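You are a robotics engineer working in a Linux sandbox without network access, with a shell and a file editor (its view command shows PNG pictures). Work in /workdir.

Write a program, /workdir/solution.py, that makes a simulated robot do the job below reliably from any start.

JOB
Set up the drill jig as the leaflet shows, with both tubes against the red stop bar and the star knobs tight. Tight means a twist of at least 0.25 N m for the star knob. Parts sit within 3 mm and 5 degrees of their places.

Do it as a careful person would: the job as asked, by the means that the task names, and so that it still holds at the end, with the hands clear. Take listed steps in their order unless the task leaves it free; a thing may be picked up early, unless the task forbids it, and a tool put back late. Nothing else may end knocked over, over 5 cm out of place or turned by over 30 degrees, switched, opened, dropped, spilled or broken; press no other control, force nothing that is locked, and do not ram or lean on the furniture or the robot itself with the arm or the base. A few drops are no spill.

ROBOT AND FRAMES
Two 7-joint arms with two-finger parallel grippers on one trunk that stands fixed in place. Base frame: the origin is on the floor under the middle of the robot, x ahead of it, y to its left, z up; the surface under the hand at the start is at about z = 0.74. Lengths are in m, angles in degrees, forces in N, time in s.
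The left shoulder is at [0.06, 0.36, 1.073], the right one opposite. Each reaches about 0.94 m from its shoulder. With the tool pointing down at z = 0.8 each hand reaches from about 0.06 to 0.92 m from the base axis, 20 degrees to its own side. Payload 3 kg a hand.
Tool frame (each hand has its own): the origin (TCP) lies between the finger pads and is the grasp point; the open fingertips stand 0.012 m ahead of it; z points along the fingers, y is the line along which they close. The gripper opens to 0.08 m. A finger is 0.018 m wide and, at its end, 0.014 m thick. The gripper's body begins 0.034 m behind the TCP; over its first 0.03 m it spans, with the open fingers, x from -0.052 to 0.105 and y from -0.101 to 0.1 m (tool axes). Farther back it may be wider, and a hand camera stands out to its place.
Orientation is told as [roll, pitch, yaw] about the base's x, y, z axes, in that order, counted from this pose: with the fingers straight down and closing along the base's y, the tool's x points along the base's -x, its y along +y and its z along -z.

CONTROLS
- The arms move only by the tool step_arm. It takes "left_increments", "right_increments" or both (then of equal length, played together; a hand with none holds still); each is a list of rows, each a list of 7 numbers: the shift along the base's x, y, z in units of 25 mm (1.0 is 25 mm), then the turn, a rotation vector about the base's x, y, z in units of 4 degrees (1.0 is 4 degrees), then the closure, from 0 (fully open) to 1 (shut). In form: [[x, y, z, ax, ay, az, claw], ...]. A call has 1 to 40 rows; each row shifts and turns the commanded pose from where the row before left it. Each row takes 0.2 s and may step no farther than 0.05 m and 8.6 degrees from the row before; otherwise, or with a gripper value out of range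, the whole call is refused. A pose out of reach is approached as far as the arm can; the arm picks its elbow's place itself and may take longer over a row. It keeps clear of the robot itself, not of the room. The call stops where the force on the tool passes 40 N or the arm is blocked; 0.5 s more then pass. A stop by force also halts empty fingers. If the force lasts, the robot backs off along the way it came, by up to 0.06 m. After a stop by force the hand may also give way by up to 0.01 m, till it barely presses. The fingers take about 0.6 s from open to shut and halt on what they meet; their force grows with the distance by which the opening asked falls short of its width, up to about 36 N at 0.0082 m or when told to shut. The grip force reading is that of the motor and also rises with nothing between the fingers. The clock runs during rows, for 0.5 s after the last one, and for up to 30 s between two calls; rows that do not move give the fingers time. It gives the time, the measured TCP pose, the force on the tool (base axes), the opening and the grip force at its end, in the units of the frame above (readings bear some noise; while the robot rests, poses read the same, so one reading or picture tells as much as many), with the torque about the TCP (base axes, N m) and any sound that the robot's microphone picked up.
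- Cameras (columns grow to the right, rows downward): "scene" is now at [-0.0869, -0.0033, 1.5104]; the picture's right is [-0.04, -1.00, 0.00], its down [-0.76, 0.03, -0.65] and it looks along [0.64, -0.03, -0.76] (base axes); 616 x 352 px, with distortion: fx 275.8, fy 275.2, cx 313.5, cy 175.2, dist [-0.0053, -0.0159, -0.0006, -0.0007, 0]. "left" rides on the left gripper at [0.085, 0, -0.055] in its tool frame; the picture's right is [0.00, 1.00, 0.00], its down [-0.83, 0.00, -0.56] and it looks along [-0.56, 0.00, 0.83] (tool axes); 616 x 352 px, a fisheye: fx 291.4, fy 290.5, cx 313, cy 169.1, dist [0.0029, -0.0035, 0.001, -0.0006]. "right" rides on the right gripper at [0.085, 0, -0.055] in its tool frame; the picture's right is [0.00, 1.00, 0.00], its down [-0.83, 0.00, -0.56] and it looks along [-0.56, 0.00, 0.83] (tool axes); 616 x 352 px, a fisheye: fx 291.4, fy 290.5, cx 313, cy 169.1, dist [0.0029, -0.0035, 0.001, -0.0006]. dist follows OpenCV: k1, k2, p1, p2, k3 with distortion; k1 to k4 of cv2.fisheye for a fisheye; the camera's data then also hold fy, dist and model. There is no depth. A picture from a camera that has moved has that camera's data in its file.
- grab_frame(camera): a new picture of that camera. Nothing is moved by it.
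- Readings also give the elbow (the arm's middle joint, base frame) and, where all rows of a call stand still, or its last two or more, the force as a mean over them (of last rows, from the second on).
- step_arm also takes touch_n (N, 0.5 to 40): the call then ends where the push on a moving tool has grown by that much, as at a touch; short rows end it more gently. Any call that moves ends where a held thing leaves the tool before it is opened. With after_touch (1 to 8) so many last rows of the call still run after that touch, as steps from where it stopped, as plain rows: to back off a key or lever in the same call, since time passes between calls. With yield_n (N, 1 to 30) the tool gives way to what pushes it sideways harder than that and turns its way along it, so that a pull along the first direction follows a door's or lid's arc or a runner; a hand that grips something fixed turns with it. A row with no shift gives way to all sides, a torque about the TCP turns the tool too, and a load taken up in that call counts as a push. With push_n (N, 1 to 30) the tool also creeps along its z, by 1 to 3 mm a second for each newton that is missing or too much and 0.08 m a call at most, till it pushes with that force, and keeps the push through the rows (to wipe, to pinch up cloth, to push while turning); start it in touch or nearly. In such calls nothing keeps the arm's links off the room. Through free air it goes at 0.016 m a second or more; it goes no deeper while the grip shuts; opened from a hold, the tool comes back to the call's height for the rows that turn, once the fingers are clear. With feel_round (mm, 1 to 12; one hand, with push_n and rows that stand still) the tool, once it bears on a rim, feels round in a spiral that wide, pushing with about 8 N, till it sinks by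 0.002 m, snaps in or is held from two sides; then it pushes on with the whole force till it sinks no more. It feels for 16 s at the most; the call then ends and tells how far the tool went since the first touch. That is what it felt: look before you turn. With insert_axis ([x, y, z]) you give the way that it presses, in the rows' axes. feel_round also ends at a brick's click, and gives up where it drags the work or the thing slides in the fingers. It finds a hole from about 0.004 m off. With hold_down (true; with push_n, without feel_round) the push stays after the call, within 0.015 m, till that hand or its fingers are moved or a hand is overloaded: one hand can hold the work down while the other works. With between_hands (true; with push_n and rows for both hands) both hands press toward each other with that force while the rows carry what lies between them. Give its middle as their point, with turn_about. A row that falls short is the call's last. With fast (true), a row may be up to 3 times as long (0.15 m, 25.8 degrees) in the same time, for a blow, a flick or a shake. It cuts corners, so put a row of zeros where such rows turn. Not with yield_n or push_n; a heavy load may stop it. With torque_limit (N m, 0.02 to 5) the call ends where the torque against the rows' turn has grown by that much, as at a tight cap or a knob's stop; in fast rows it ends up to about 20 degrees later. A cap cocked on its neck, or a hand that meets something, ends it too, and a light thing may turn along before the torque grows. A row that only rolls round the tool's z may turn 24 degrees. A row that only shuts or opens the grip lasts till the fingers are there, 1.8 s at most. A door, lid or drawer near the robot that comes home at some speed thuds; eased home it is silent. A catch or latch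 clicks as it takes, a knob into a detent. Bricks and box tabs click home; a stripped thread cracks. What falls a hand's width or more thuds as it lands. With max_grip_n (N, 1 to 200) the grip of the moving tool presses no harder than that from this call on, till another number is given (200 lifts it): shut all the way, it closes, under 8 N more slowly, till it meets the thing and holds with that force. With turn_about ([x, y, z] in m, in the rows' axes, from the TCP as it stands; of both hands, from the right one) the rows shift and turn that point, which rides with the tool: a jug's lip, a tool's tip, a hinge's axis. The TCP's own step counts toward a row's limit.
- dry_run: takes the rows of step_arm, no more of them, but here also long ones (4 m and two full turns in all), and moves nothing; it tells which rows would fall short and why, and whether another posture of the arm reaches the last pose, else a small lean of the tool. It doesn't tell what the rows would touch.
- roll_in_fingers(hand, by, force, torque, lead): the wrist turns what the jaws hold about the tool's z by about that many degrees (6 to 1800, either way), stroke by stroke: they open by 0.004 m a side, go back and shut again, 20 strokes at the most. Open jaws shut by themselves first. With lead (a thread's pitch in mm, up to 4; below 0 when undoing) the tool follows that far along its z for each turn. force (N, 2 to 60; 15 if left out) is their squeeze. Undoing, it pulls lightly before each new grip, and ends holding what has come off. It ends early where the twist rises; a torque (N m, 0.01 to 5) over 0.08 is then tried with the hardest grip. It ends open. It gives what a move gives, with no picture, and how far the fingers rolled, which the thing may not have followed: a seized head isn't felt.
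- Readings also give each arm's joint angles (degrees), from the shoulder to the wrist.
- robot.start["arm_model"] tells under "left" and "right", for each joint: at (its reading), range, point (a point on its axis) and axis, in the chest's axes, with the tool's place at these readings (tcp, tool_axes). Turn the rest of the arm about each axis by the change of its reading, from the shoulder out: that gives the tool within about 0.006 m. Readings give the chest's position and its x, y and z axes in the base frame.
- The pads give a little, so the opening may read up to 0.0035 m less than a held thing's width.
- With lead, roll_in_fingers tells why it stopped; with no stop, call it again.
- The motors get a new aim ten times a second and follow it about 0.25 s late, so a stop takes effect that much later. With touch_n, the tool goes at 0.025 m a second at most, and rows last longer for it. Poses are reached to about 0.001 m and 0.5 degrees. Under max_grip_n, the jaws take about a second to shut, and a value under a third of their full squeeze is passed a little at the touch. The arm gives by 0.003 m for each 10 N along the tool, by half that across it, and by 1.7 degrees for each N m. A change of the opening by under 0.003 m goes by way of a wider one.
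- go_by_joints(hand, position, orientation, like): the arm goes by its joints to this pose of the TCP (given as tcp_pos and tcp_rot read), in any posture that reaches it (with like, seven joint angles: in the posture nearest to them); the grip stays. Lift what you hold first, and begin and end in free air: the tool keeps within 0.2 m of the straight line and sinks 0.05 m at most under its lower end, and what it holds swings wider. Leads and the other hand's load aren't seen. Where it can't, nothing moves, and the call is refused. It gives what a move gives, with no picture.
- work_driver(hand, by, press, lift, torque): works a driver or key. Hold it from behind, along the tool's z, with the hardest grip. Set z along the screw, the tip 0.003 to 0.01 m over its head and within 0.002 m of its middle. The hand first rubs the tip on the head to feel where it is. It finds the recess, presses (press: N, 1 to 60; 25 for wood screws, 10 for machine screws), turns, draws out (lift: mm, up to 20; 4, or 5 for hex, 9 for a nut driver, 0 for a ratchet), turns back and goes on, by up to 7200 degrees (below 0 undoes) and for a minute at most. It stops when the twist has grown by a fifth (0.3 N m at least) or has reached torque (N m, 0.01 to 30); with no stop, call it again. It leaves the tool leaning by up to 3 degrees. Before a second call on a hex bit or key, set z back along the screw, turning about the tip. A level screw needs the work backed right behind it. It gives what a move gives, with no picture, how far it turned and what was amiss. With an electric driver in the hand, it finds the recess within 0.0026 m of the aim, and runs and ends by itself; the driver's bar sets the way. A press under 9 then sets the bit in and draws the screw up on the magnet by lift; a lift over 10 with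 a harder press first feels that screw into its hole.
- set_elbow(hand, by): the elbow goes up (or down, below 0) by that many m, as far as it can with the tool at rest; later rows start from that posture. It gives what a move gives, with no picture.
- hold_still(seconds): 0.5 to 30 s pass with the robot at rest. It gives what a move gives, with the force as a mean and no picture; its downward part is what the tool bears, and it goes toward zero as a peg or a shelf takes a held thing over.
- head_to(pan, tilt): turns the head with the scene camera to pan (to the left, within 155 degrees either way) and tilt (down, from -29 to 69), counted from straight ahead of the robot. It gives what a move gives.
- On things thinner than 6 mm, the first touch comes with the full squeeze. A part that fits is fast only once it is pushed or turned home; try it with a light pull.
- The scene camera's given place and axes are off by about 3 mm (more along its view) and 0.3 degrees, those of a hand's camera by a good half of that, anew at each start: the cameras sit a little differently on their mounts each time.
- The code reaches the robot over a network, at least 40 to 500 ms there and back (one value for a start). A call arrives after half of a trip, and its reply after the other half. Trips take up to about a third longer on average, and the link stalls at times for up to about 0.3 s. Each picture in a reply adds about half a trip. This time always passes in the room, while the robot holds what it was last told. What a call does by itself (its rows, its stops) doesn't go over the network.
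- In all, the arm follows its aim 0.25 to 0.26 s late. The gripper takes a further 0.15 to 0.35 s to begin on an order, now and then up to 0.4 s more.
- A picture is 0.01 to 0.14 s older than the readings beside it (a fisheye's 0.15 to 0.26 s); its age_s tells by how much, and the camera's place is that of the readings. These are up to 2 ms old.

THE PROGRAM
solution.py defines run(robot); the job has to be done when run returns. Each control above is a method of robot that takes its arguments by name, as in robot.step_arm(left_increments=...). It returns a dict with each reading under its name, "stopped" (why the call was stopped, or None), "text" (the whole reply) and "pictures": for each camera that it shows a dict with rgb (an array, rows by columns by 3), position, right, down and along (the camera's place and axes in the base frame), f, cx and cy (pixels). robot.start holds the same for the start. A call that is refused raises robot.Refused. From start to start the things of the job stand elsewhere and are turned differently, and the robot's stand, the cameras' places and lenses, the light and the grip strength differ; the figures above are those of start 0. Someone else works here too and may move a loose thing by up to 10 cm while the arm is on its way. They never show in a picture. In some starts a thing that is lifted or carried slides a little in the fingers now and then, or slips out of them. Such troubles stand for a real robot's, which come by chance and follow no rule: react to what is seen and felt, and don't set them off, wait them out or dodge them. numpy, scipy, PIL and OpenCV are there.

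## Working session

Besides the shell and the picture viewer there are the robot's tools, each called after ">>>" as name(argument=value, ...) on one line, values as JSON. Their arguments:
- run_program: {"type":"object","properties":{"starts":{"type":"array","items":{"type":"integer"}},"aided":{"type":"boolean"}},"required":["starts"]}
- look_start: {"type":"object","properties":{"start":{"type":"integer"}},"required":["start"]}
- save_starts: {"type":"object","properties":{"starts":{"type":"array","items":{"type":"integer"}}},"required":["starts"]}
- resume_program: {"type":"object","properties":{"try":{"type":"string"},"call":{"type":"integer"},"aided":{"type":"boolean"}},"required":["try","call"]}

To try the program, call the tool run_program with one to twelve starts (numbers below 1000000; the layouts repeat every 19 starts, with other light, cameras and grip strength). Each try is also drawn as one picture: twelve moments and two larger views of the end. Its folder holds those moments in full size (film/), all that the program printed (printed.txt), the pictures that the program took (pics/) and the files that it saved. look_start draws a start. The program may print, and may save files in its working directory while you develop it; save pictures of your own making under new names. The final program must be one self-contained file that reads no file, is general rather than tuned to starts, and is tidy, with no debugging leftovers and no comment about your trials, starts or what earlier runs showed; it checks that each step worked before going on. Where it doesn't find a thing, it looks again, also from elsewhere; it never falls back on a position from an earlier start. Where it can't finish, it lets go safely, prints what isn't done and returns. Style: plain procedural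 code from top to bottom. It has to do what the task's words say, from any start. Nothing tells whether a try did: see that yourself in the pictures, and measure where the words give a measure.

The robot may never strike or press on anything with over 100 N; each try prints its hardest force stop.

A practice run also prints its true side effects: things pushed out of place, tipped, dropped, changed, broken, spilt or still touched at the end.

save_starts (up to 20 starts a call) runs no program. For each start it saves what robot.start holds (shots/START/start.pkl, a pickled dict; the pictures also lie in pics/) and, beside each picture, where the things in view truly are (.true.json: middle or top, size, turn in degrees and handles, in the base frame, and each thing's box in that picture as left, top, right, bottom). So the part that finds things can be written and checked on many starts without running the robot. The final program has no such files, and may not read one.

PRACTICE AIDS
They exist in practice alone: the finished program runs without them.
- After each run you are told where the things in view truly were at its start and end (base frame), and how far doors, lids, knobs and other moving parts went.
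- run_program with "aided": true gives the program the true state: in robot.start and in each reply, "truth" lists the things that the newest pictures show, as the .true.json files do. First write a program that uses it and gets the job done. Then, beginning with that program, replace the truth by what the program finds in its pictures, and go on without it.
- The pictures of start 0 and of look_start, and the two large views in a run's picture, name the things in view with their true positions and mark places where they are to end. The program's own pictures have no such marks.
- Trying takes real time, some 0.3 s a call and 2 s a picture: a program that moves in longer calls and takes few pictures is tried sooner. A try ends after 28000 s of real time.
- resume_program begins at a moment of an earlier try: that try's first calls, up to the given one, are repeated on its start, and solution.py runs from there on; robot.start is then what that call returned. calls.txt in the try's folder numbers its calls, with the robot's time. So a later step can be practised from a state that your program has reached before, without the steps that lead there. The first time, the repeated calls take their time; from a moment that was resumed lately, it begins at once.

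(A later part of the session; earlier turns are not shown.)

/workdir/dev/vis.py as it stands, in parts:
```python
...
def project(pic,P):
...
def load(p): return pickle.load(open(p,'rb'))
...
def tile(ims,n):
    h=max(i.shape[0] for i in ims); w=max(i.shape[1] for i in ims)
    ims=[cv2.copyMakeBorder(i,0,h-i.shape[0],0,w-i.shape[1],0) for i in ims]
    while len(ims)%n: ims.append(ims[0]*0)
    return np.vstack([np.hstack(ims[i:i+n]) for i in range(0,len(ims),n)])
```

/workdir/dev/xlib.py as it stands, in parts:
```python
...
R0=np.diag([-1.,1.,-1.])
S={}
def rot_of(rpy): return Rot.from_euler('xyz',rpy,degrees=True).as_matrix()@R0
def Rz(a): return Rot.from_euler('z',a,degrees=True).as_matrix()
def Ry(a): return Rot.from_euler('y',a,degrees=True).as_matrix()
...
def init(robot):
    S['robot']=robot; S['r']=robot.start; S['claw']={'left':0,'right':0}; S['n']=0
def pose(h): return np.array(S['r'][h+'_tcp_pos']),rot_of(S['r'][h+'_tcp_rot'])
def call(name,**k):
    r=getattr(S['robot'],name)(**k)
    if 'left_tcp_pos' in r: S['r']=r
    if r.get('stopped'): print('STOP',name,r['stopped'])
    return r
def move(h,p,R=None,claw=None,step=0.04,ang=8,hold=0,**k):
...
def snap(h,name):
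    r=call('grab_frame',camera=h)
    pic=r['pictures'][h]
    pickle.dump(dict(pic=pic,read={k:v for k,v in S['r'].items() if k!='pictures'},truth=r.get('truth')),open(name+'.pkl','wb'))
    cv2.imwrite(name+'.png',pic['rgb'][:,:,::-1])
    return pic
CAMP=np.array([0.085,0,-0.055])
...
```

View /workdir/my/a.png

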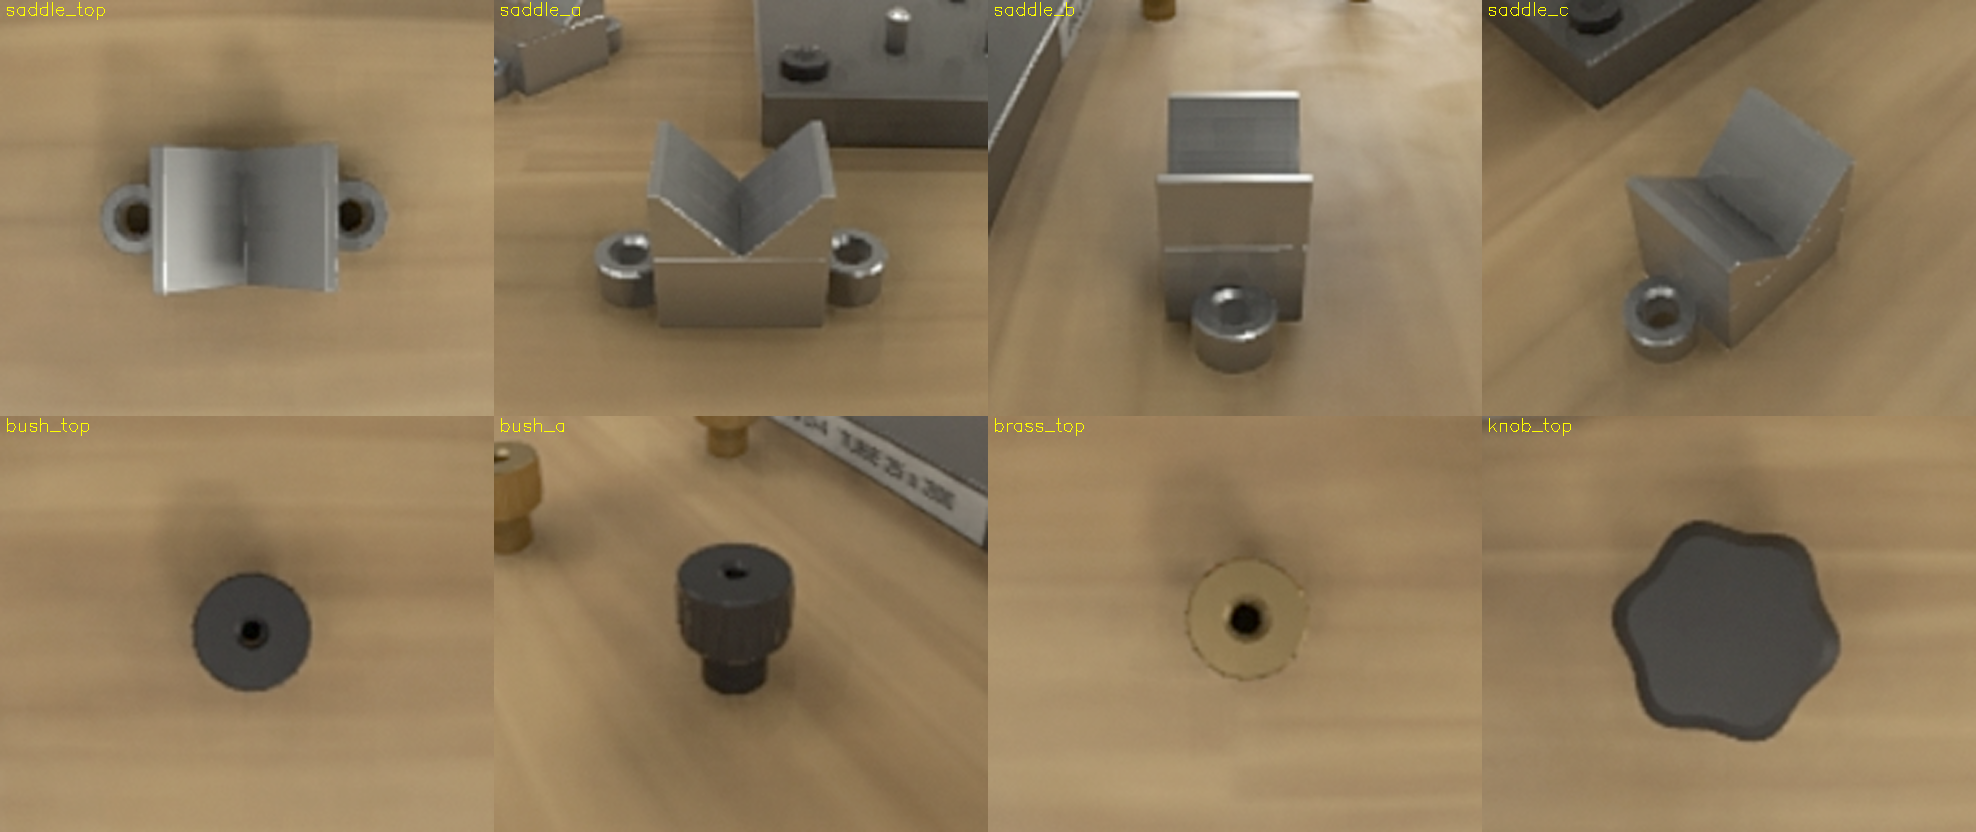

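View /workdir/my/b.png

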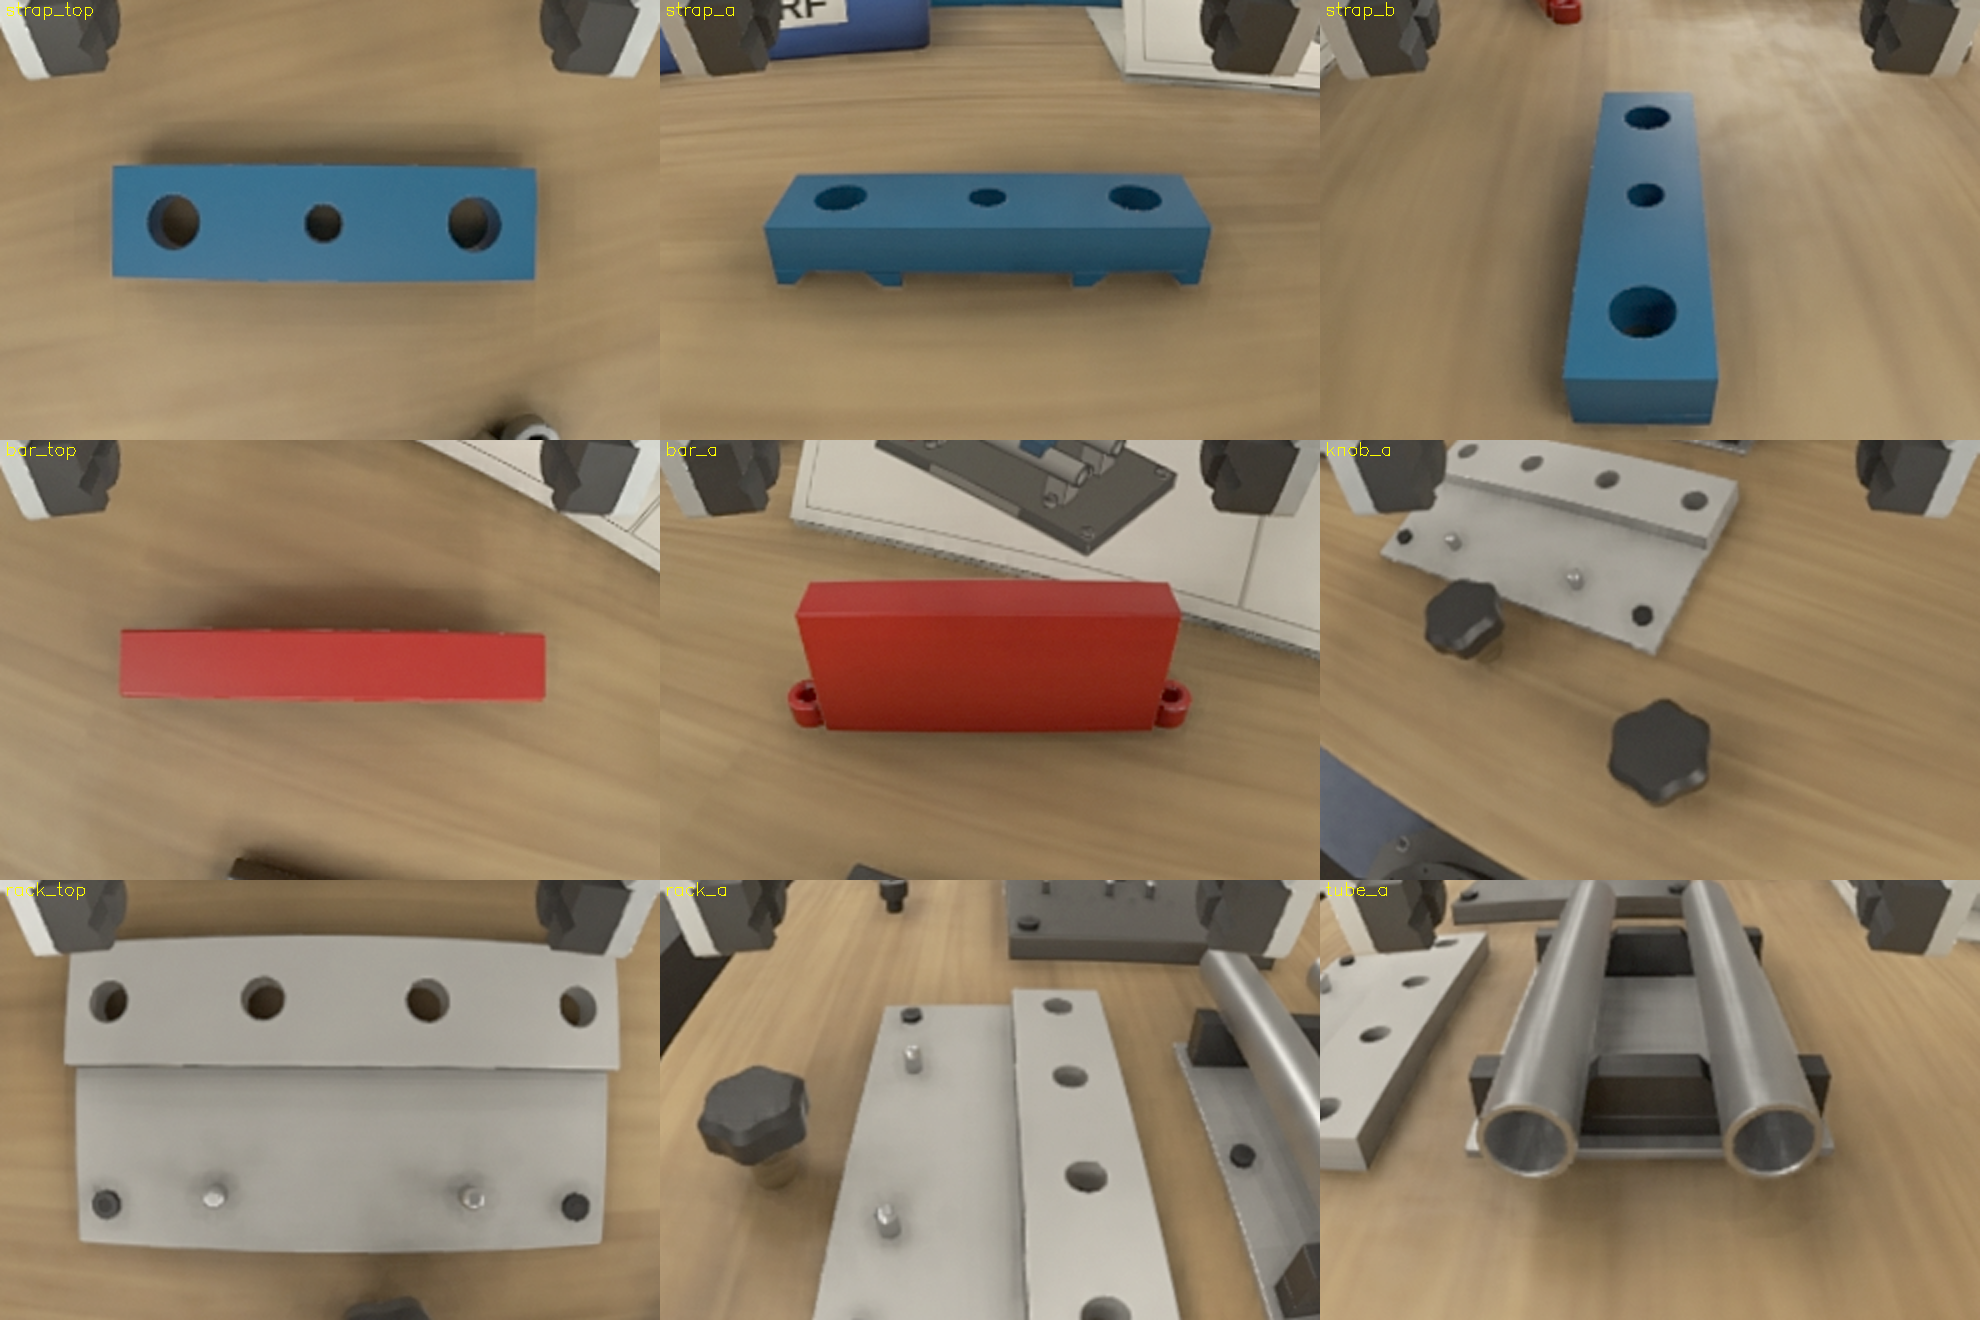

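View /workdir/my/c.png

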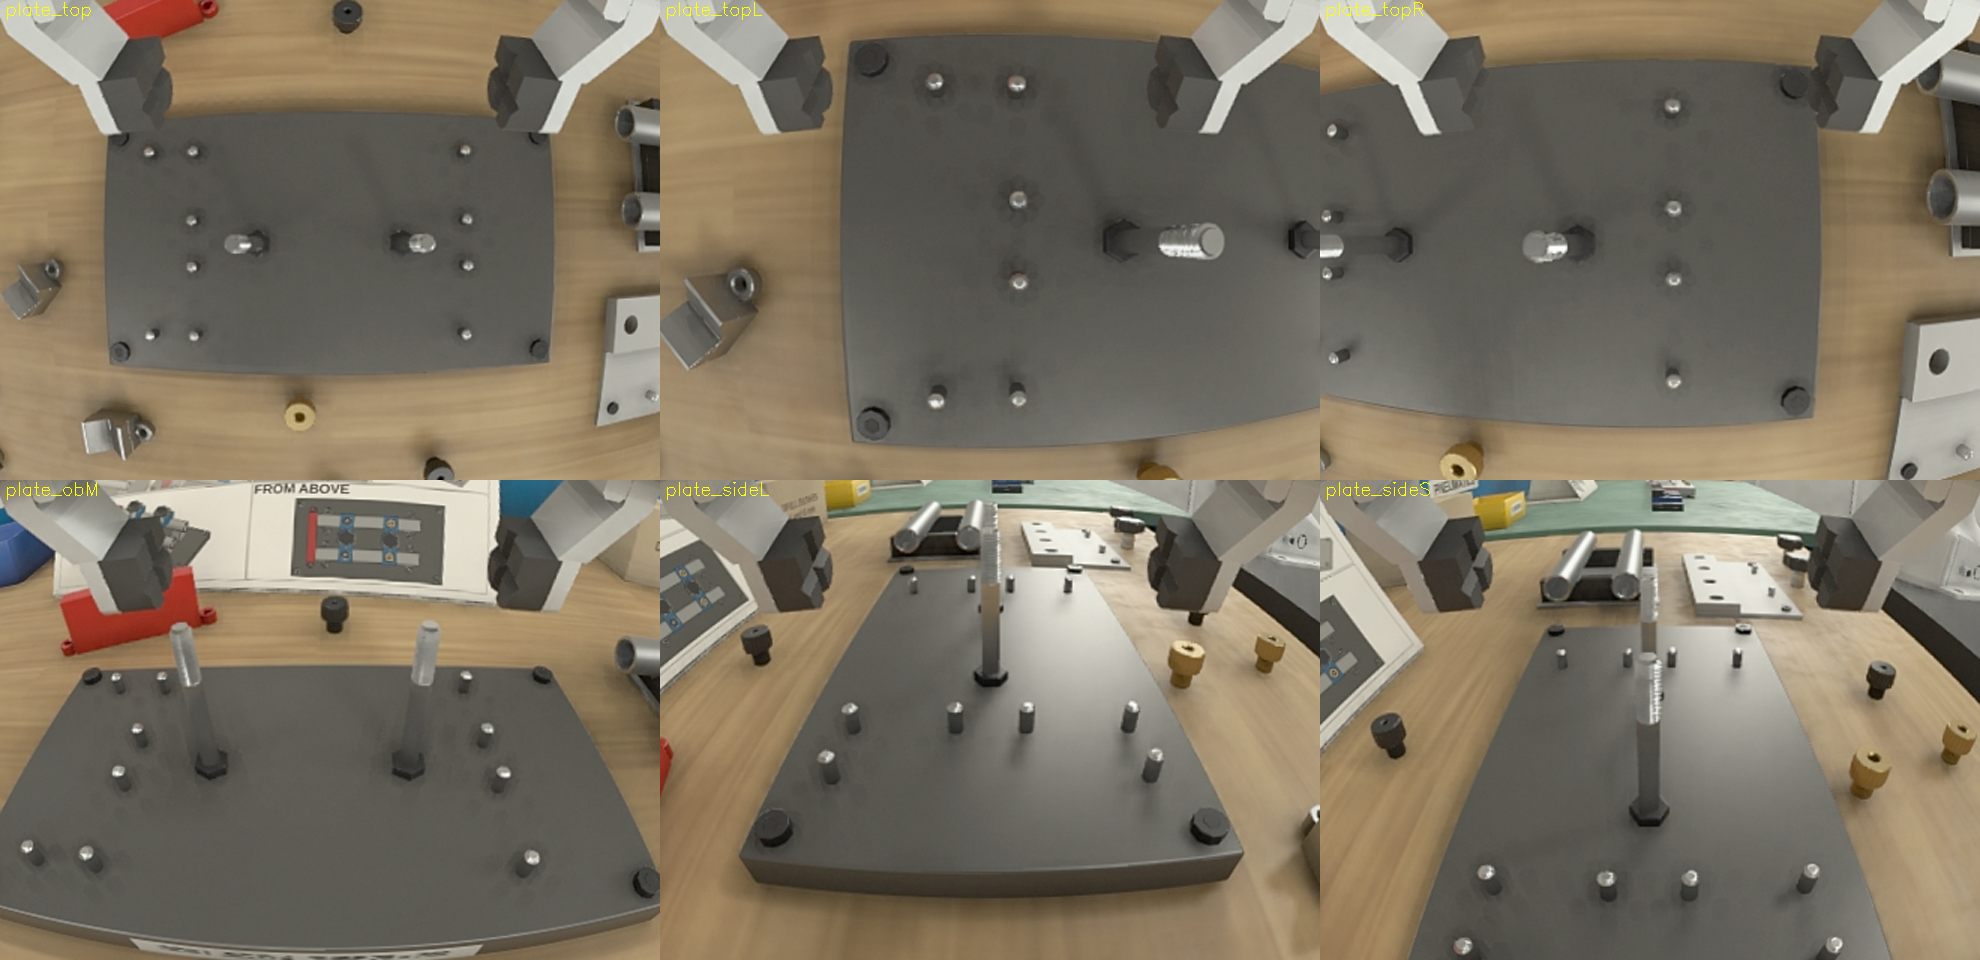

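```bash
cd /workdir; cat > dev/t1.py <<'EOF'
import sys; sys.path.insert(0,'dev')
from vis import *
from xlib import rot_of
from scipy.spatial.transform import Rotation as Rot
ims=[]
for i in range(8):
    s=load(f'shots/{i}/start.pkl')
    for h in ('left','right'):
        p=s['pictures'][h]; R=rot_of(s[h+'_tcp_rot']); t=np.array(s[h+'_tcp_pos'])
        C=R.T@np.array([p['right'],p['down'],p['along']]).T
        print(i,h,np.round(R.T@(p['position']-t)*1000,1),np.round(C[:,2],4),np.round(C[:,0],4),p['f'],p['fy'],p['cx'],p['cy'],p['dist'])
        im=p['rgb'][235:315,150:225,::-1]; im=(255*(im/255.)**0.6).astype(np.uint8)
        im=cv2.resize(im,None,fx=3,fy=3,interpolation=cv2.INTER_CUBIC); im[36,:]=(0,255,0); im[:,180]=(0,255,0)
        ims.append(im)
cv2.imwrite('my/a.png',tile(ims,8))
EOF
python3 dev/t1.py
```

```text
0 left [ 86.1   0.9 -54.2] [-5.623e-01  8.000e-04  8.269e-01] [-4.0e-04  1.0e+00 -1.2e-03] 291.4 290.5 313.0 169.1 [ 0.0029 -0.0035  0.001  -0.0006]
0 right [ 84.4  -0.5 -53.4] [-0.5625  0.0012  0.8268] [-4.0e-04  1.0e+00 -1.6e-03] 291.4 290.5 313.0 169.1 [ 0.0029 -0.0035  0.001  -0.0006]
1 left [ 86.3   0.9 -54.1] [-0.5627 -0.0013  0.8267] [-1.4e-03  1.0e+00  6.0e-04] 291.4 290.5 313.0 169.1 [ 0.0029 -0.0035  0.001  -0.0006]
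1 right [ 84.5  -0.3 -53.8] [-0.5628 -0.0012  0.8266] [-1.4e-03  1.0e+00  6.0e-04] 291.4 290.5 313.0 169.1 [ 0.0029 -0.0035  0.001  -0.0006]
2 left [ 84.6  -1.4 -53.9] [-5.624e-01 -8.000e-04  8.269e-01] [-4.e-04  1.e+00  7.e-04] 291.4 290.5 313.0 169.1 [ 0.0029 -0.0035  0.001  -0.0006]
2 right [ 85.7   0.8 -53.1] [-5.626e-01 -8.000e-04  8.267e-01] [-5.e-04  1.e+00  7.e-04] 291.4 290.5 313.0 169.1 [ 0.0029 -0.0035  0.001  -0.0006]
3 left [ 86.4   0.8 -54.5] [-5.629e-01  8.000e-04  8.265e-01] [ 8.e-04  1.e+00 -4.e-04] 291.4 290.5 313.0 169.1 [ 0.0029 -0.0035  0.001  -0.0006]
3 right [ 84.3  -0.3 -53.9] [-5.627e-01  8.000e-04  8.267e-01] [ 7.e-04  1.e+00 -4.e-04] 291.4 290.5 313.0 169.1 [ 0.0029 -0.0035  0.001  -0.0006]
4 left [ 85.7  -1.4 -54. ] [-0.5615  0.0011  0.8274] [2.2e-03 1.0e+00 2.0e-04] 291.4 290.5 313.0 169.1 [ 0.0029 -0.0035  0.001  -0.0006]
4 right [ 85.    0.6 -53.2] [-0.5614  0.0013  0.8276] [2.3e-03 1.0e+00 1.0e-04] 291.4 290.5 313.0 169.1 [ 0.0029 -0.0035  0.001  -0.0006]
5 left [ 86.6   0.2 -54.1] [-0.5627 -0.0009  0.8267] [9.0e-04 1.0e+00 1.8e-03] 291.4 290.5 313.0 169.1 [ 0.0029 -0.0035  0.001  -0.0006]
5 right [ 84.4   0.4 -53.3] [-0.5626 -0.0009  0.8267] [0.001  1.     0.0019] 291.4 290.5 313.0 169.1 [ 0.0029 -0.0035  0.001  -0.0006]
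6 left [ 85.   -1.  -54.4] [-0.5618 -0.0013  0.8272] [-7.0e-04  1.0e+00  1.1e-03] 291.4 290.5 313.0 169.1 [ 0.0029 -0.0035  0.001  -0.0006]
6 right [ 85.5   0.6 -53.6] [-0.5616 -0.001   0.8274] [-6.e-04  1.e+00  9.e-04] 291.4 290.5 313.0 169.1 [ 0.0029 -0.0035  0.001  -0.0006]
7 left [ 84.9   1.8 -54. ] [-5.621e-01 -2.000e-04  8.271e-01] [0.0015 1.     0.0012] 291.4 290.5 313.0 169.1 [ 0.0029 -0.0035  0.001  -0.0006]
7 right [ 85.   -0.7 -53.5] [-5.626e-01  7.000e-04  8.268e-01] [0.0027 1.     0.001 ] 291.4 290.5 313.0 169.1 [ 0.0029 -0.0035  0.001  -0.0006]
```

View /workdir/my/a.png

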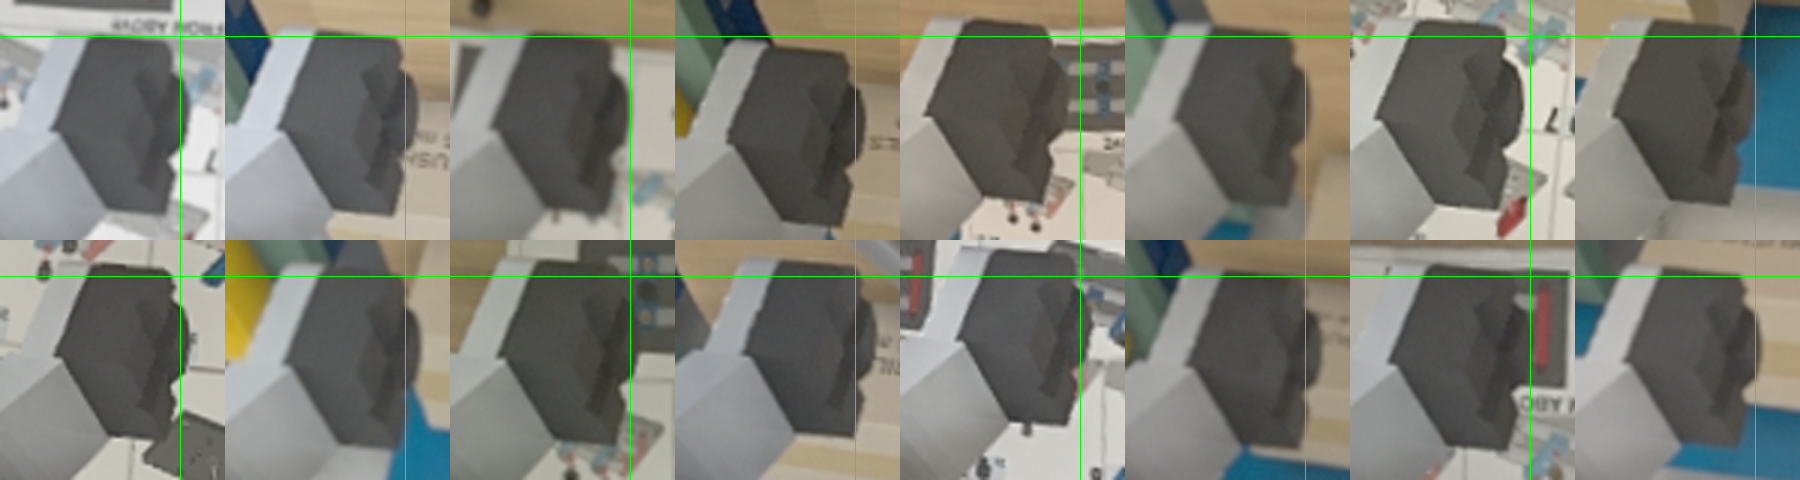

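```bash
cd /workdir; cat dev/xlib.py > solution.py; cat >> solution.py <<'EOF'
def run(robot):
    init(robot)
    P=np.array([0.55,0.12,1.0])
    move('left',P,R0,hold=2)
    # right camera looks level toward +y
    R=Rz(90)@Ry(-56)@R0
    move('right',[0.5,-0.3,1.1])
    move('right',np.array([0.55,-0.17,1.05])-R@CAMP,R,hold=2)
    print(S['r']['text'])
    for name,yaw,claw in (('y0',0,0),('y90',90,0),('y90c',90,0.7),('ym90',-90,0.7),('ym90o',-90,0),('ym45',-45,0)):
        if name=='ym90': move('left',P,R0,claw=claw)
        move('left',P,Rz(yaw)@R0,claw=claw,hold=5)
        snap('right',name)
        print(name,S['r']['left_opening'],S['r']['left_tcp_pos'],S['r']['left_tcp_rot'])
    move('left',P+[0,0,0.05],Rz(0)@R0,claw=0.7,hold=5)
    move('right',np.array([0.55,-0.07,1.05])-R@CAMP,R,hold=2)
    snap('right','close0')
    move('left',P+[0,0,0.05],Rz(-90)@R0,claw=0.7,hold=5)
    snap('right','close90')
    move('left',P+[0,0,0.05],Rz(-90)@R0,claw=1,hold=5)
    snap('right','close90s')
    for c in (0.8,0.6,0.4,0.2,0):
        move('left',P+[0,0,0.05],claw=c,hold=5); print(c,S['r']['left_opening'],S['r']['left_finger_force'],S['r']['left_tcp_pos'])
        snap('left','own%d'%(c*10))
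EOF
```

```text
(no output)
```

>>> run_program(starts=[3])

```text
start 3: the program ran to its end; ended at 49 s after 33 calls; force stops 0; side effects: none; picture: runs/005_start3/film.png
truly, at the start (base frame, m): tube saddle middle [0.34, 0.2, 0.755], turned -180.0 degrees; tube saddle middle [0.449, 0.465, 0.755], turned 62.0 degrees; tube saddle middle [0.276, 0.353, 0.755], turned 37.0 degrees; tube saddle middle [0.438, 0.259, 0.755], turned 46.0 degrees; stop bar middle [0.617, 0.186, 0.762], turned -161.0 degrees; undrilled tube middle [0.49, -0.25, 0.77], turned -90.0 degrees; undrilled tube middle [0.55, -0.25, 0.77], turned -90.0 degrees; clamp strap middle [0.357, 0.377, 0.748], turned 168.0 degrees; drill bush middle [0.616, 0.038, 0.751], turned -170.0 degrees; drill bush middle [0.316, -0.021, 0.751], turned -114.0 degrees; clamp strap middle [0.57, 0.391, 0.748], turned 177.0 degrees; drill bush middle [0.365, 0.069, 0.751], turned 112.0 degrees; drill bush middle [0.294, 0.048, 0.751], turned -5.0 degrees; star knob middle [0.304, -0.253, 0.758], turned 9.0 degrees; star knob middle [0.284, -0.36, 0.758], turned -10.0 degrees; leaflet middle [0.778, 0.102, 0.873], turned -96.0 degrees
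truly, at the end (base frame, m): tube saddle middle [0.34, 0.2, 0.755], turned -180.0 degrees; tube saddle middle [0.449, 0.465, 0.755], turned 62.0 degrees; tube saddle middle [0.276, 0.353, 0.755], turned 37.0 degrees; tube saddle middle [0.438, 0.259, 0.755], turned 46.0 degrees; stop bar middle [0.617, 0.186, 0.762], turned -161.0 degrees; undrilled tube middle [0.49, -0.25, 0.77], turned -90.0 degrees; undrilled tube middle [0.55, -0.25, 0.77], turned -90.0 degrees; clamp strap middle [0.357, 0.377, 0.748], turned 168.0 degrees; drill bush middle [0.616, 0.038, 0.751], turned -170.0 degrees; drill bush middle [0.316, -0.021, 0.751], turned -114.0 degrees; clamp strap middle [0.57, 0.391, 0.748], turned 177.0 degrees; drill bush middle [0.365, 0.069, 0.751], turned 112.0 degrees; drill bush middle [0.294, 0.048, 0.751], turned -5.0 degrees; star knob middle [0.304, -0.253, 0.758], turned 9.0 degrees; star knob middle [0.284, -0.36, 0.758], turned -10.0 degrees; leaflet middle [0.778, 0.102, 0.873], turned -96.0 degrees
t: 7.3
left_tcp_pos: [0.5483, 0.1182, 0.9995]
left_tcp_rot: [0.0, 0.0, 0.1]
left_wrist_force: [0.1, -0.9, -0.1]
left_mean force: [-0.05, 0.06, 0.07]
left_ft_torque: [-0.05, 0.01, 0.02]
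left_opening: 0.0801
left_finger_force: 0.2
left_joint angles: [9.3, 4.4, 17.2, 124.5, -1.7, 51.3, 27.6]
left_elbow: [0.1593, 0.3209, 1.3827]
right_tcp_pos: [0.5512, -0.0763, 1.0905]
right_tcp_rot: [-0.3, -55.9, 89.9]
right_wrist_force: [0.7, 0.3, 0.7]
right_mean force: [-0.04, 0.45, 0.44]
right_ft_torque: [-0.03, 0.0, 0.0]
right_opening: 0.0801
right_finger_force: 0.0
right_joint angles: [45.3, -2.6, -26.9, 128.0, 68.0, 56.3, -113.5]
right_elbow: [0.1275, -0.3422, 1.3915]
right joints allow a turn about the tool's z of: [230.0, -90.0]
chest position: [-0.0001, -0.0001, 1.073]
chest axes: [[1.0, 0.0, 0.0], [0.0, 1.0, 0.0], [0.0, 0.0, 1.0]]
head pan, tilt: [5.0, 54.6]
y0 0.0801 [0.5506, 0.1197, 1.0005] [0.0, 0.0, 0.0]
y90 0.0801 [0.5519, 0.1217, 1.0004] [0.0, 0.1, 90.0]
y90c 0.0242 [0.5508, 0.1202, 1.0006] [0.0, 0.1, 90.0]
ym90 0.0242 [0.5499, 0.1201, 0.9999] [-0.1, -0.2, -89.7]
ym90o 0.0797 [0.5498, 0.1194, 1.0001] [-0.1, 0.2, -90.1]
ym45 0.0797 [0.5504, 0.1197, 1.0013] [0.4, 0.1, -45.0]
0.8 0.016 0.0 [0.55, 0.1195, 1.0496]
0.6 0.0318 0.0 [0.5499, 0.1206, 1.0497]
0.4 0.0481 0.1 [0.5499, 0.1206, 1.0497]
0.2 0.0642 0.1 [0.5498, 0.1199, 1.0507]
0 0.0799 0.0 [0.5498, 0.1197, 1.0496]
```

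```bash
cd /workdir; cat > dev/t2.py <<'EOF'
import sys; sys.path.insert(0,'dev')
from vis import *
from xlib import rot_of
def side(n,ax,half=0.13,res=0.0005,top=0.2):
    d=load('runs/005_start3/'+n+'.pkl'); pic=d['pic']; t=np.array(d['read']['left_tcp_pos']); R=rot_of(d['read']['left_tcp_rot'])
    us=np.arange(-half,half,res); zs=np.arange(-top,0.03,res)
    P=t+us[None,:,None]*R[:,ax]+zs[:,None,None]*R[:,2]
    uv=project(pic,P).astype(np.float32)
    im=cv2.remap(np.ascontiguousarray(pic['rgb'][:,:,::-1]),uv[...,0],uv[...,1],cv2.INTER_CUBIC)
    for u in np.arange(-0.12,0.121,0.02):
        if abs(u)>half: continue
        j=int(round((u+half)/res)); cv2.putText(im,'%d'%round(u*1000),(j-10,12),0,0.35,(0,0,255),1)
        for z in np.arange(-0.2,0.021,0.02):
            i=int(round((z+top)/res)); cv2.circle(im,(j,i),1,(0,0,255),-1); cv2.putText(im,'%d'%round(z*1000),(0,i+4),0,0.35,(0,0,255),1)
    return im
if __name__=='__main__':
  cv2.imwrite('my/a.png',tile([side('y0',0),side('y90',1),side('ym90',1),side('close0',0,0.06,0.00023,0.075),side('close90',1,0.06,0.00023,0.075),side('ym45',1)],3))
EOF
python3 dev/t2.py
```

```text
(no output)
```

View /workdir/my/a.png

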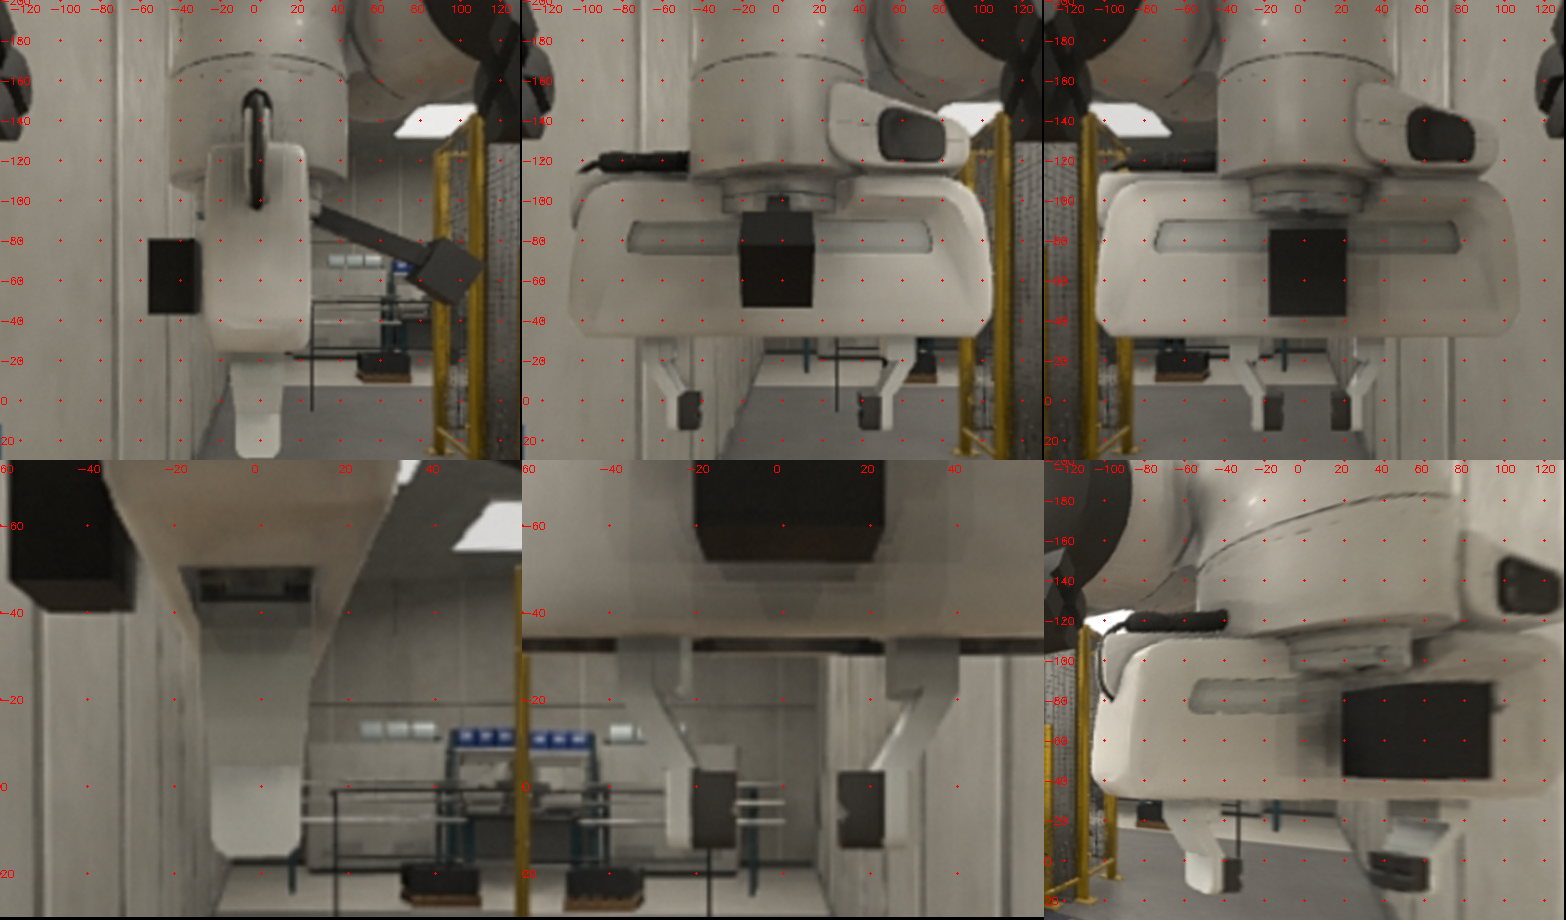

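```bash
cd /workdir; cat dev/xlib.py > solution.py; cat >> solution.py <<'EOF'
ALONG=np.array([-0.5623,0,0.8269])
def view(h,p,dist,yaw,pitch,name):
    R=Rz(yaw)@Ry(pitch)@R0
    c=np.array(p)-R@ALONG*dist
    t=c-R@CAMP
    move(h,t,R,hold=1)
    print(name,np.round(pose(h)[0]-t,4),S['r'][h+'_tcp_rot'],S['r'][h+'_joint angles'])
    snap(h,name)
def run(robot):
    init(robot)
    move('right',[0.40,-0.45,1.1])
    h='left'
    i=0
    for yaw,pitch,dist,y in ((0,34,0.26,0.05),(0,0,0.26,0.05),(60,10,0.26,0.05),(-60,10,0.26,0.05),(-120,0,0.26,0.05),(-180,0,0.26,0.05),(-90,0,0.21,0.12),(-90,0,0.21,-0.02),(0,0,0.21,0.12),(0,0,0.21,-0.02)):
        view(h,[0.47,y,0.755],dist,yaw,pitch,'cal%d'%i); i+=1
    move(h,[0.5,0.15,0.9],R0)
    for ax in (0,1,2):
        p0=pose(h)[0]; out=[]; c=np.zeros(3)
        for s in [0.2]*8+[-0.2]*10:
            row=[0]*7; row[ax]=s/25; c[ax]+=s
            call('step_arm',left_increments=[row])
            out.append('%.1f:(%.1f %.1f %.1f)'%(c[ax],*((pose(h)[0]-p0)*1000)))
        print(' '.join(out))
    p0=pose(h)[0]
    for d in ([0,0,-1],[0,0,1],[0,0,-1],[0,0,-0.1],[0,0,0.1],[0,0,1],[1,0,0],[-1,0,0],[0,1,0],[0,-1,0]):
        call('step_arm',left_increments=[d+[0]*4]); a=(pose(h)[0]-p0)*1000
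        call('hold_still',seconds=1); print(d,np.round(a,1),np.round((pose(h)[0]-p0)*1000,1),S['r']['left_tcp_rot'],S['r']['left_mean force'],S['r']['left_ft_torque'])
    r=robot.dry_run(left_increments=[[20,0,0,0,0,0,0]]); print(r)
    r=robot.dry_run(left_increments=[[2,0,0,0,0,0,0]]); print(r)
    r=call('go_by_joints',hand='left',position=[0.5,0.3,0.95],orientation=[0,0,-90],like=[10,0,10,120,0,60,-60]); print(r['text'])
EOF
```

```text
(no output)
```

>>> run_program(starts=[3])

```text
start 3: the program ran to its end; ended at 99 s after 99 calls; force stops 0; side effects: none; picture: runs/006_start3/film.png
truly, at the start (base frame, m): tube saddle middle [0.34, 0.2, 0.755], turned -180.0 degrees; tube saddle middle [0.449, 0.465, 0.755], turned 62.0 degrees; tube saddle middle [0.276, 0.353, 0.755], turned 37.0 degrees; tube saddle middle [0.438, 0.259, 0.755], turned 46.0 degrees; stop bar middle [0.617, 0.186, 0.762], turned -161.0 degrees; undrilled tube middle [0.49, -0.25, 0.77], turned -90.0 degrees; undrilled tube middle [0.55, -0.25, 0.77], turned -90.0 degrees; clamp strap middle [0.357, 0.377, 0.748], turned 168.0 degrees; drill bush middle [0.616, 0.038, 0.751], turned -170.0 degrees; drill bush middle [0.316, -0.021, 0.751], turned -114.0 degrees; clamp strap middle [0.57, 0.391, 0.748], turned 177.0 degrees; drill bush middle [0.365, 0.069, 0.751], turned 112.0 degrees; drill bush middle [0.294, 0.048, 0.751], turned -5.0 degrees; star knob middle [0.304, -0.253, 0.758], turned 9.0 degrees; star knob middle [0.284, -0.36, 0.758], turned -10.0 degrees; leaflet middle [0.778, 0.102, 0.873], turned -96.0 degrees
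truly, at the end (base frame, m): tube saddle middle [0.34, 0.2, 0.755], turned -180.0 degrees; tube saddle middle [0.449, 0.465, 0.755], turned 62.0 degrees; tube saddle middle [0.276, 0.353, 0.755], turned 37.0 degrees; tube saddle middle [0.438, 0.259, 0.755], turned 46.0 degrees; stop bar middle [0.617, 0.186, 0.762], turned -161.0 degrees; undrilled tube middle [0.49, -0.25, 0.77], turned -90.0 degrees; undrilled tube middle [0.55, -0.25, 0.77], turned -90.0 degrees; clamp strap middle [0.357, 0.377, 0.748], turned 168.0 degrees; drill bush middle [0.616, 0.038, 0.751], turned -170.0 degrees; drill bush middle [0.316, -0.021, 0.751], turned -114.0 degrees; clamp strap middle [0.57, 0.391, 0.748], turned 177.0 degrees; drill bush middle [0.365, 0.069, 0.751], turned 112.0 degrees; drill bush middle [0.294, 0.048, 0.751], turned -5.0 degrees; star knob middle [0.304, -0.253, 0.758], turned 9.0 degrees; star knob middle [0.284, -0.36, 0.758], turned -10.0 degrees; leaflet middle [0.778, 0.102, 0.873], turned -96.0 degrees
.0 0.0 0.0) 0.6:(0.0 0.0 0.0) 0.8:(0.7 0.2 0.7) 1.0:(0.6 0.0 0.5) 1.2:(0.6 0.0 0.6) 1.4:(0.4 0.6 0.9) 1.6:(0.5 0.4 1.0) 1.4:(0.4 0.5 1.0) 1.2:(0.4 0.4 1.0) 1.0:(0.4 0.5 1.0) 0.8:(-0.5 0.2 0.6) 0.6:(-0.4 0.3 0.7) 0.4:(0.5 0.2 1.0) 0.2:(0.4 0.2 0.9) 0.0:(0.5 0.1 -0.1) -0.2:(0.5 0.1 -0.1) -0.4:(0.5 0.1 -0.1)
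[0, 0, -1] [  1.   -0.7 -25.3] [  1.   -0.5 -25.6] [-0.1, 0.1, 0.0] [0.08, 0.04, -0.02] [0.0, 0.02, 0.02]
[0, 0, 1] [ 0.4 -0.7 -0.8] [ 0.4 -0.7 -0.6] [-0.1, 0.1, 0.0] [0.06, 0.24, 0.22] [0.0, 0.02, -0.02]
[0, 0, -1] [  0.3  -0.2 -25.2] [  0.3  -0.2 -25.2] [-0.1, 0.1, 0.0] [-0.14, 0.13, -0.05] [0.01, 0.02, 0.02]
[0, 0, -0.1] [  0.4   0.8 -28. ] [  0.4   0.8 -28. ] [-0.1, 0.1, 0.0] [0.02, 0.16, 0.2] [0.0, 0.01, 0.0]
[0, 0, 0.1] [  0.4   0.1 -25.7] [  0.5   0.1 -25.7] [-0.1, 0.1, 0.0] [-0.14, 0.09, 0.22] [0.01, -0.03, 0.0]
[0, 0, 1] [-0.1  0.8 -1.1] [ 0.1  1.1 -1.1] [-0.1, 0.1, 0.0] [0.12, -0.03, 0.08] [0.06, 0.03, 0.01]
[1, 0, 0] [25.2  0.3 -0.6] [24.9  0.1 -0.5] [-0.1, 0.1, 0.0] [0.08, -0.01, -0.09] [0.02, -0.02, 0.02]
[-1, 0, 0] [ 0.   0.7 -0.9] [ 0.3  0.8 -0.7] [-0.1, 0.1, 0.0] [-0.14, -0.06, 0.0] [0.03, 0.01, 0.0]
[0, 1, 0] [ 0.9 26.1  0.1] [ 0.8 26.4 -0.1] [-0.1, 0.1, 0.0] [0.08, -0.06, -0.09] [0.04, 0.03, 0.03]
[0, -1, 0] [-0.4  0.9  0.1] [-0.3  1.1  0.1] [-0.1, 0.1, 0.0] [0.15, -0.03, 0.2] [-0.02, 0.0, 0.0]
{'stopped': None, 'text': 'left hand would fall short: row 1 (row 1: the arm is stretched; short by 0.162 m and 0.0 degrees; no clear posture reaches the last pose from here)', 'left hand would fall short': 'row 1 (row 1: the arm is stretched; short by 0.162 m and 0.0 degrees; no clear posture reaches the last pose from here)', 'pictures': {}}
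{'stopped': None, 'text': 'every row is in reach', 'every row is in reach': '', 'pictures': {}}
t: 99.4
left_tcp_pos: [0.4996, 0.3001, 0.9498]
left_tcp_rot: [-0.1, 0.0, -90.0]
left_wrist_force: [0.3, 0.4, 0.8]
left_ft_torque: [-0.01, 0.03, -0.01]
left_opening: 0.0801
left_finger_force: 0.1
left_joint angles: [7.7, -6.8, 0.0, 146.5, 0.0, 40.4, -82.3]
left_elbow: [0.1036, 0.3549, 1.3959]
right_tcp_pos: [0.3967, -0.4503, 1.0992]
right_tcp_rot: [0.0, 0.0, 0.1]
right_wrist_force: [-0.2, -0.8, 0.1]
right_ft_torque: [-0.01, 0.0, 0.01]
right_opening: 0.0801
right_finger_force: 0.0
right_joint angles: [1.7, -38.6, -14.6, 149.3, -9.7, 68.7, -6.3]
right_elbow: [-0.0744, -0.3846, 1.3706]
chest position: [-0.0001, -0.0001, 1.073]
chest axes: [[1.0, 0.0, 0.0], [0.0, 1.0, 0.0], [0.0, 0.0, 1.0]]
head pan, tilt: [5.0, 54.6]
```

```bash
cd /workdir; head -13 runs/006_start3/printed.txt
```

```text
cal0 [-0.0027 -0.0009 -0.0009] [0.1, 34.2, 0.0] [14.3, 28.1, 17.0, 102.3, 9.3, 80.5, 27.5]
cal1 [0.0039 0.0012 0.001 ] [-0.3, -0.4, 0.3] [21.3, 1.3, 19.8, 143.4, -0.8, 34.9, 42.1]
cal2 [-0.0007 -0.0013 -0.0003] [0.1, 10.2, 59.7] [21.7, 7.8, 17.2, 133.8, 12.7, 38.0, 88.4]
cal3 [-0.001  -0.0003  0.0004] [0.3, 10.0, -60.1] [15.1, 6.6, 21.8, 132.9, -8.6, 50.3, -17.1]
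cal4 [ 0.     -0.0001  0.0003] [-0.2, -0.1, -119.8] [6.5, 8.1, 23.5, 134.8, -5.0, 38.1, -86.0]
cal5 [-0.0006  0.0006 -0.0007] [-0.2, 0.1, -179.9] [3.8, 17.2, 30.0, 123.8, -13.2, 42.0, -137.4]
cal6 [ 0.0014 -0.0019  0.0001] [0.1, -0.1, -89.8] [7.5, 6.6, 18.8, 145.1, -4.5, 28.5, -59.7]
cal7 [-0.0001 -0.0006 -0.0006] [0.0, 0.2, -90.4] [18.3, 17.5, 21.4, 129.8, -11.4, 34.5, -42.0]
cal8 [-0.0013  0.0022  0.002 ] [-0.1, -0.4, -0.2] [21.6, 3.8, 10.5, 148.4, -1.8, 27.5, 33.5]
cal9 [ 0.0002 -0.0009 -0.002 ] [0.3, 0.2, 0.3] [31.1, 16.8, 13.9, 129.9, -7.1, 34.2, 50.6]
0.2:(1.0 -0.1 0.0) 0.4:(1.9 0.0 -0.6) 0.6:(2.7 -0.2 -0.6) 0.8:(2.6 0.1 -1.6) 1.0:(2.6 0.1 -1.5) 1.2:(2.6 0.1 -1.5) 1.4:(3.6 0.2 -1.3) 1.6:(3.6 0.2 -1.5) 1.4:(3.6 0.2 -1.4) 1.2:(3.6 0.2 -1.4) 1.0:(3.4 1.1 -1.5) 0.8:(2.7 -0.1 -1.3) 0.6:(2.7 -0.1 -1.3) 0.4:(2.7 -0.1 -1.3) 0.2:(2.4 0.9 -1.5) 0.0:(2.4 0.8 -1.4) -0.2:(1.6 -0.2 -1.3) -0.4:(1.7 -0.2 -1.2)
0.2:(-0.2 1.0 -0.3) 0.4:(-0.1 1.0 -0.2) 0.6:(-0.1 1.0 -0.2) 0.8:(-0.1 1.0 -0.3) 1.0:(0.9 1.3 0.0) 1.2:(0.9 1.3 -0.2) 1.4:(0.6 2.2 -0.2) 1.6:(0.7 2.1 -0.1) 1.4:(0.7 2.1 -0.1) 1.2:(0.7 2.1 -0.1) 1.0:(0.7 2.1 -0.1) 0.8:(-0.3 0.8 -1.4) 0.6:(-0.2 0.9 -1.3) 0.4:(-0.2 0.9 -1.3) 0.2:(-0.2 0.9 -1.3) 0.0:(-0.2 0.9 -1.3) -0.2:(-0.1 0.1 0.0) -0.4:(-0.1 0.2 0.0)
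0.2:(0.0 0.0 0.0) 0.4:(0.0 0.0 0.0) 0.6:(0.0 0.0 0.0) 0.8:(0.7 0.2 0.7) 1.0:(0.6 0.0 0.5) 1.2:(0.6 0.0 0.6) 1.4:(0.4 0.6 0.9) 1.6:(0.5 0.4 1.0) 1.4:(0.4 0.5 1.0) 1.2:(0.4 0.4 1.0) 1.0:(0.4 0.5 1.0) 0.8:(-0.5 0.2 0.6) 0.6:(-0.4 0.3 0.7) 0.4:(0.5 0.2 1.0) 0.2:(0.4 0.2 0.9) 0.0:(0.5 0.1 -0.1) -0.2:(0.5 0.1 -0.1) -0.4:(0.5 0.1 -0.1)
```

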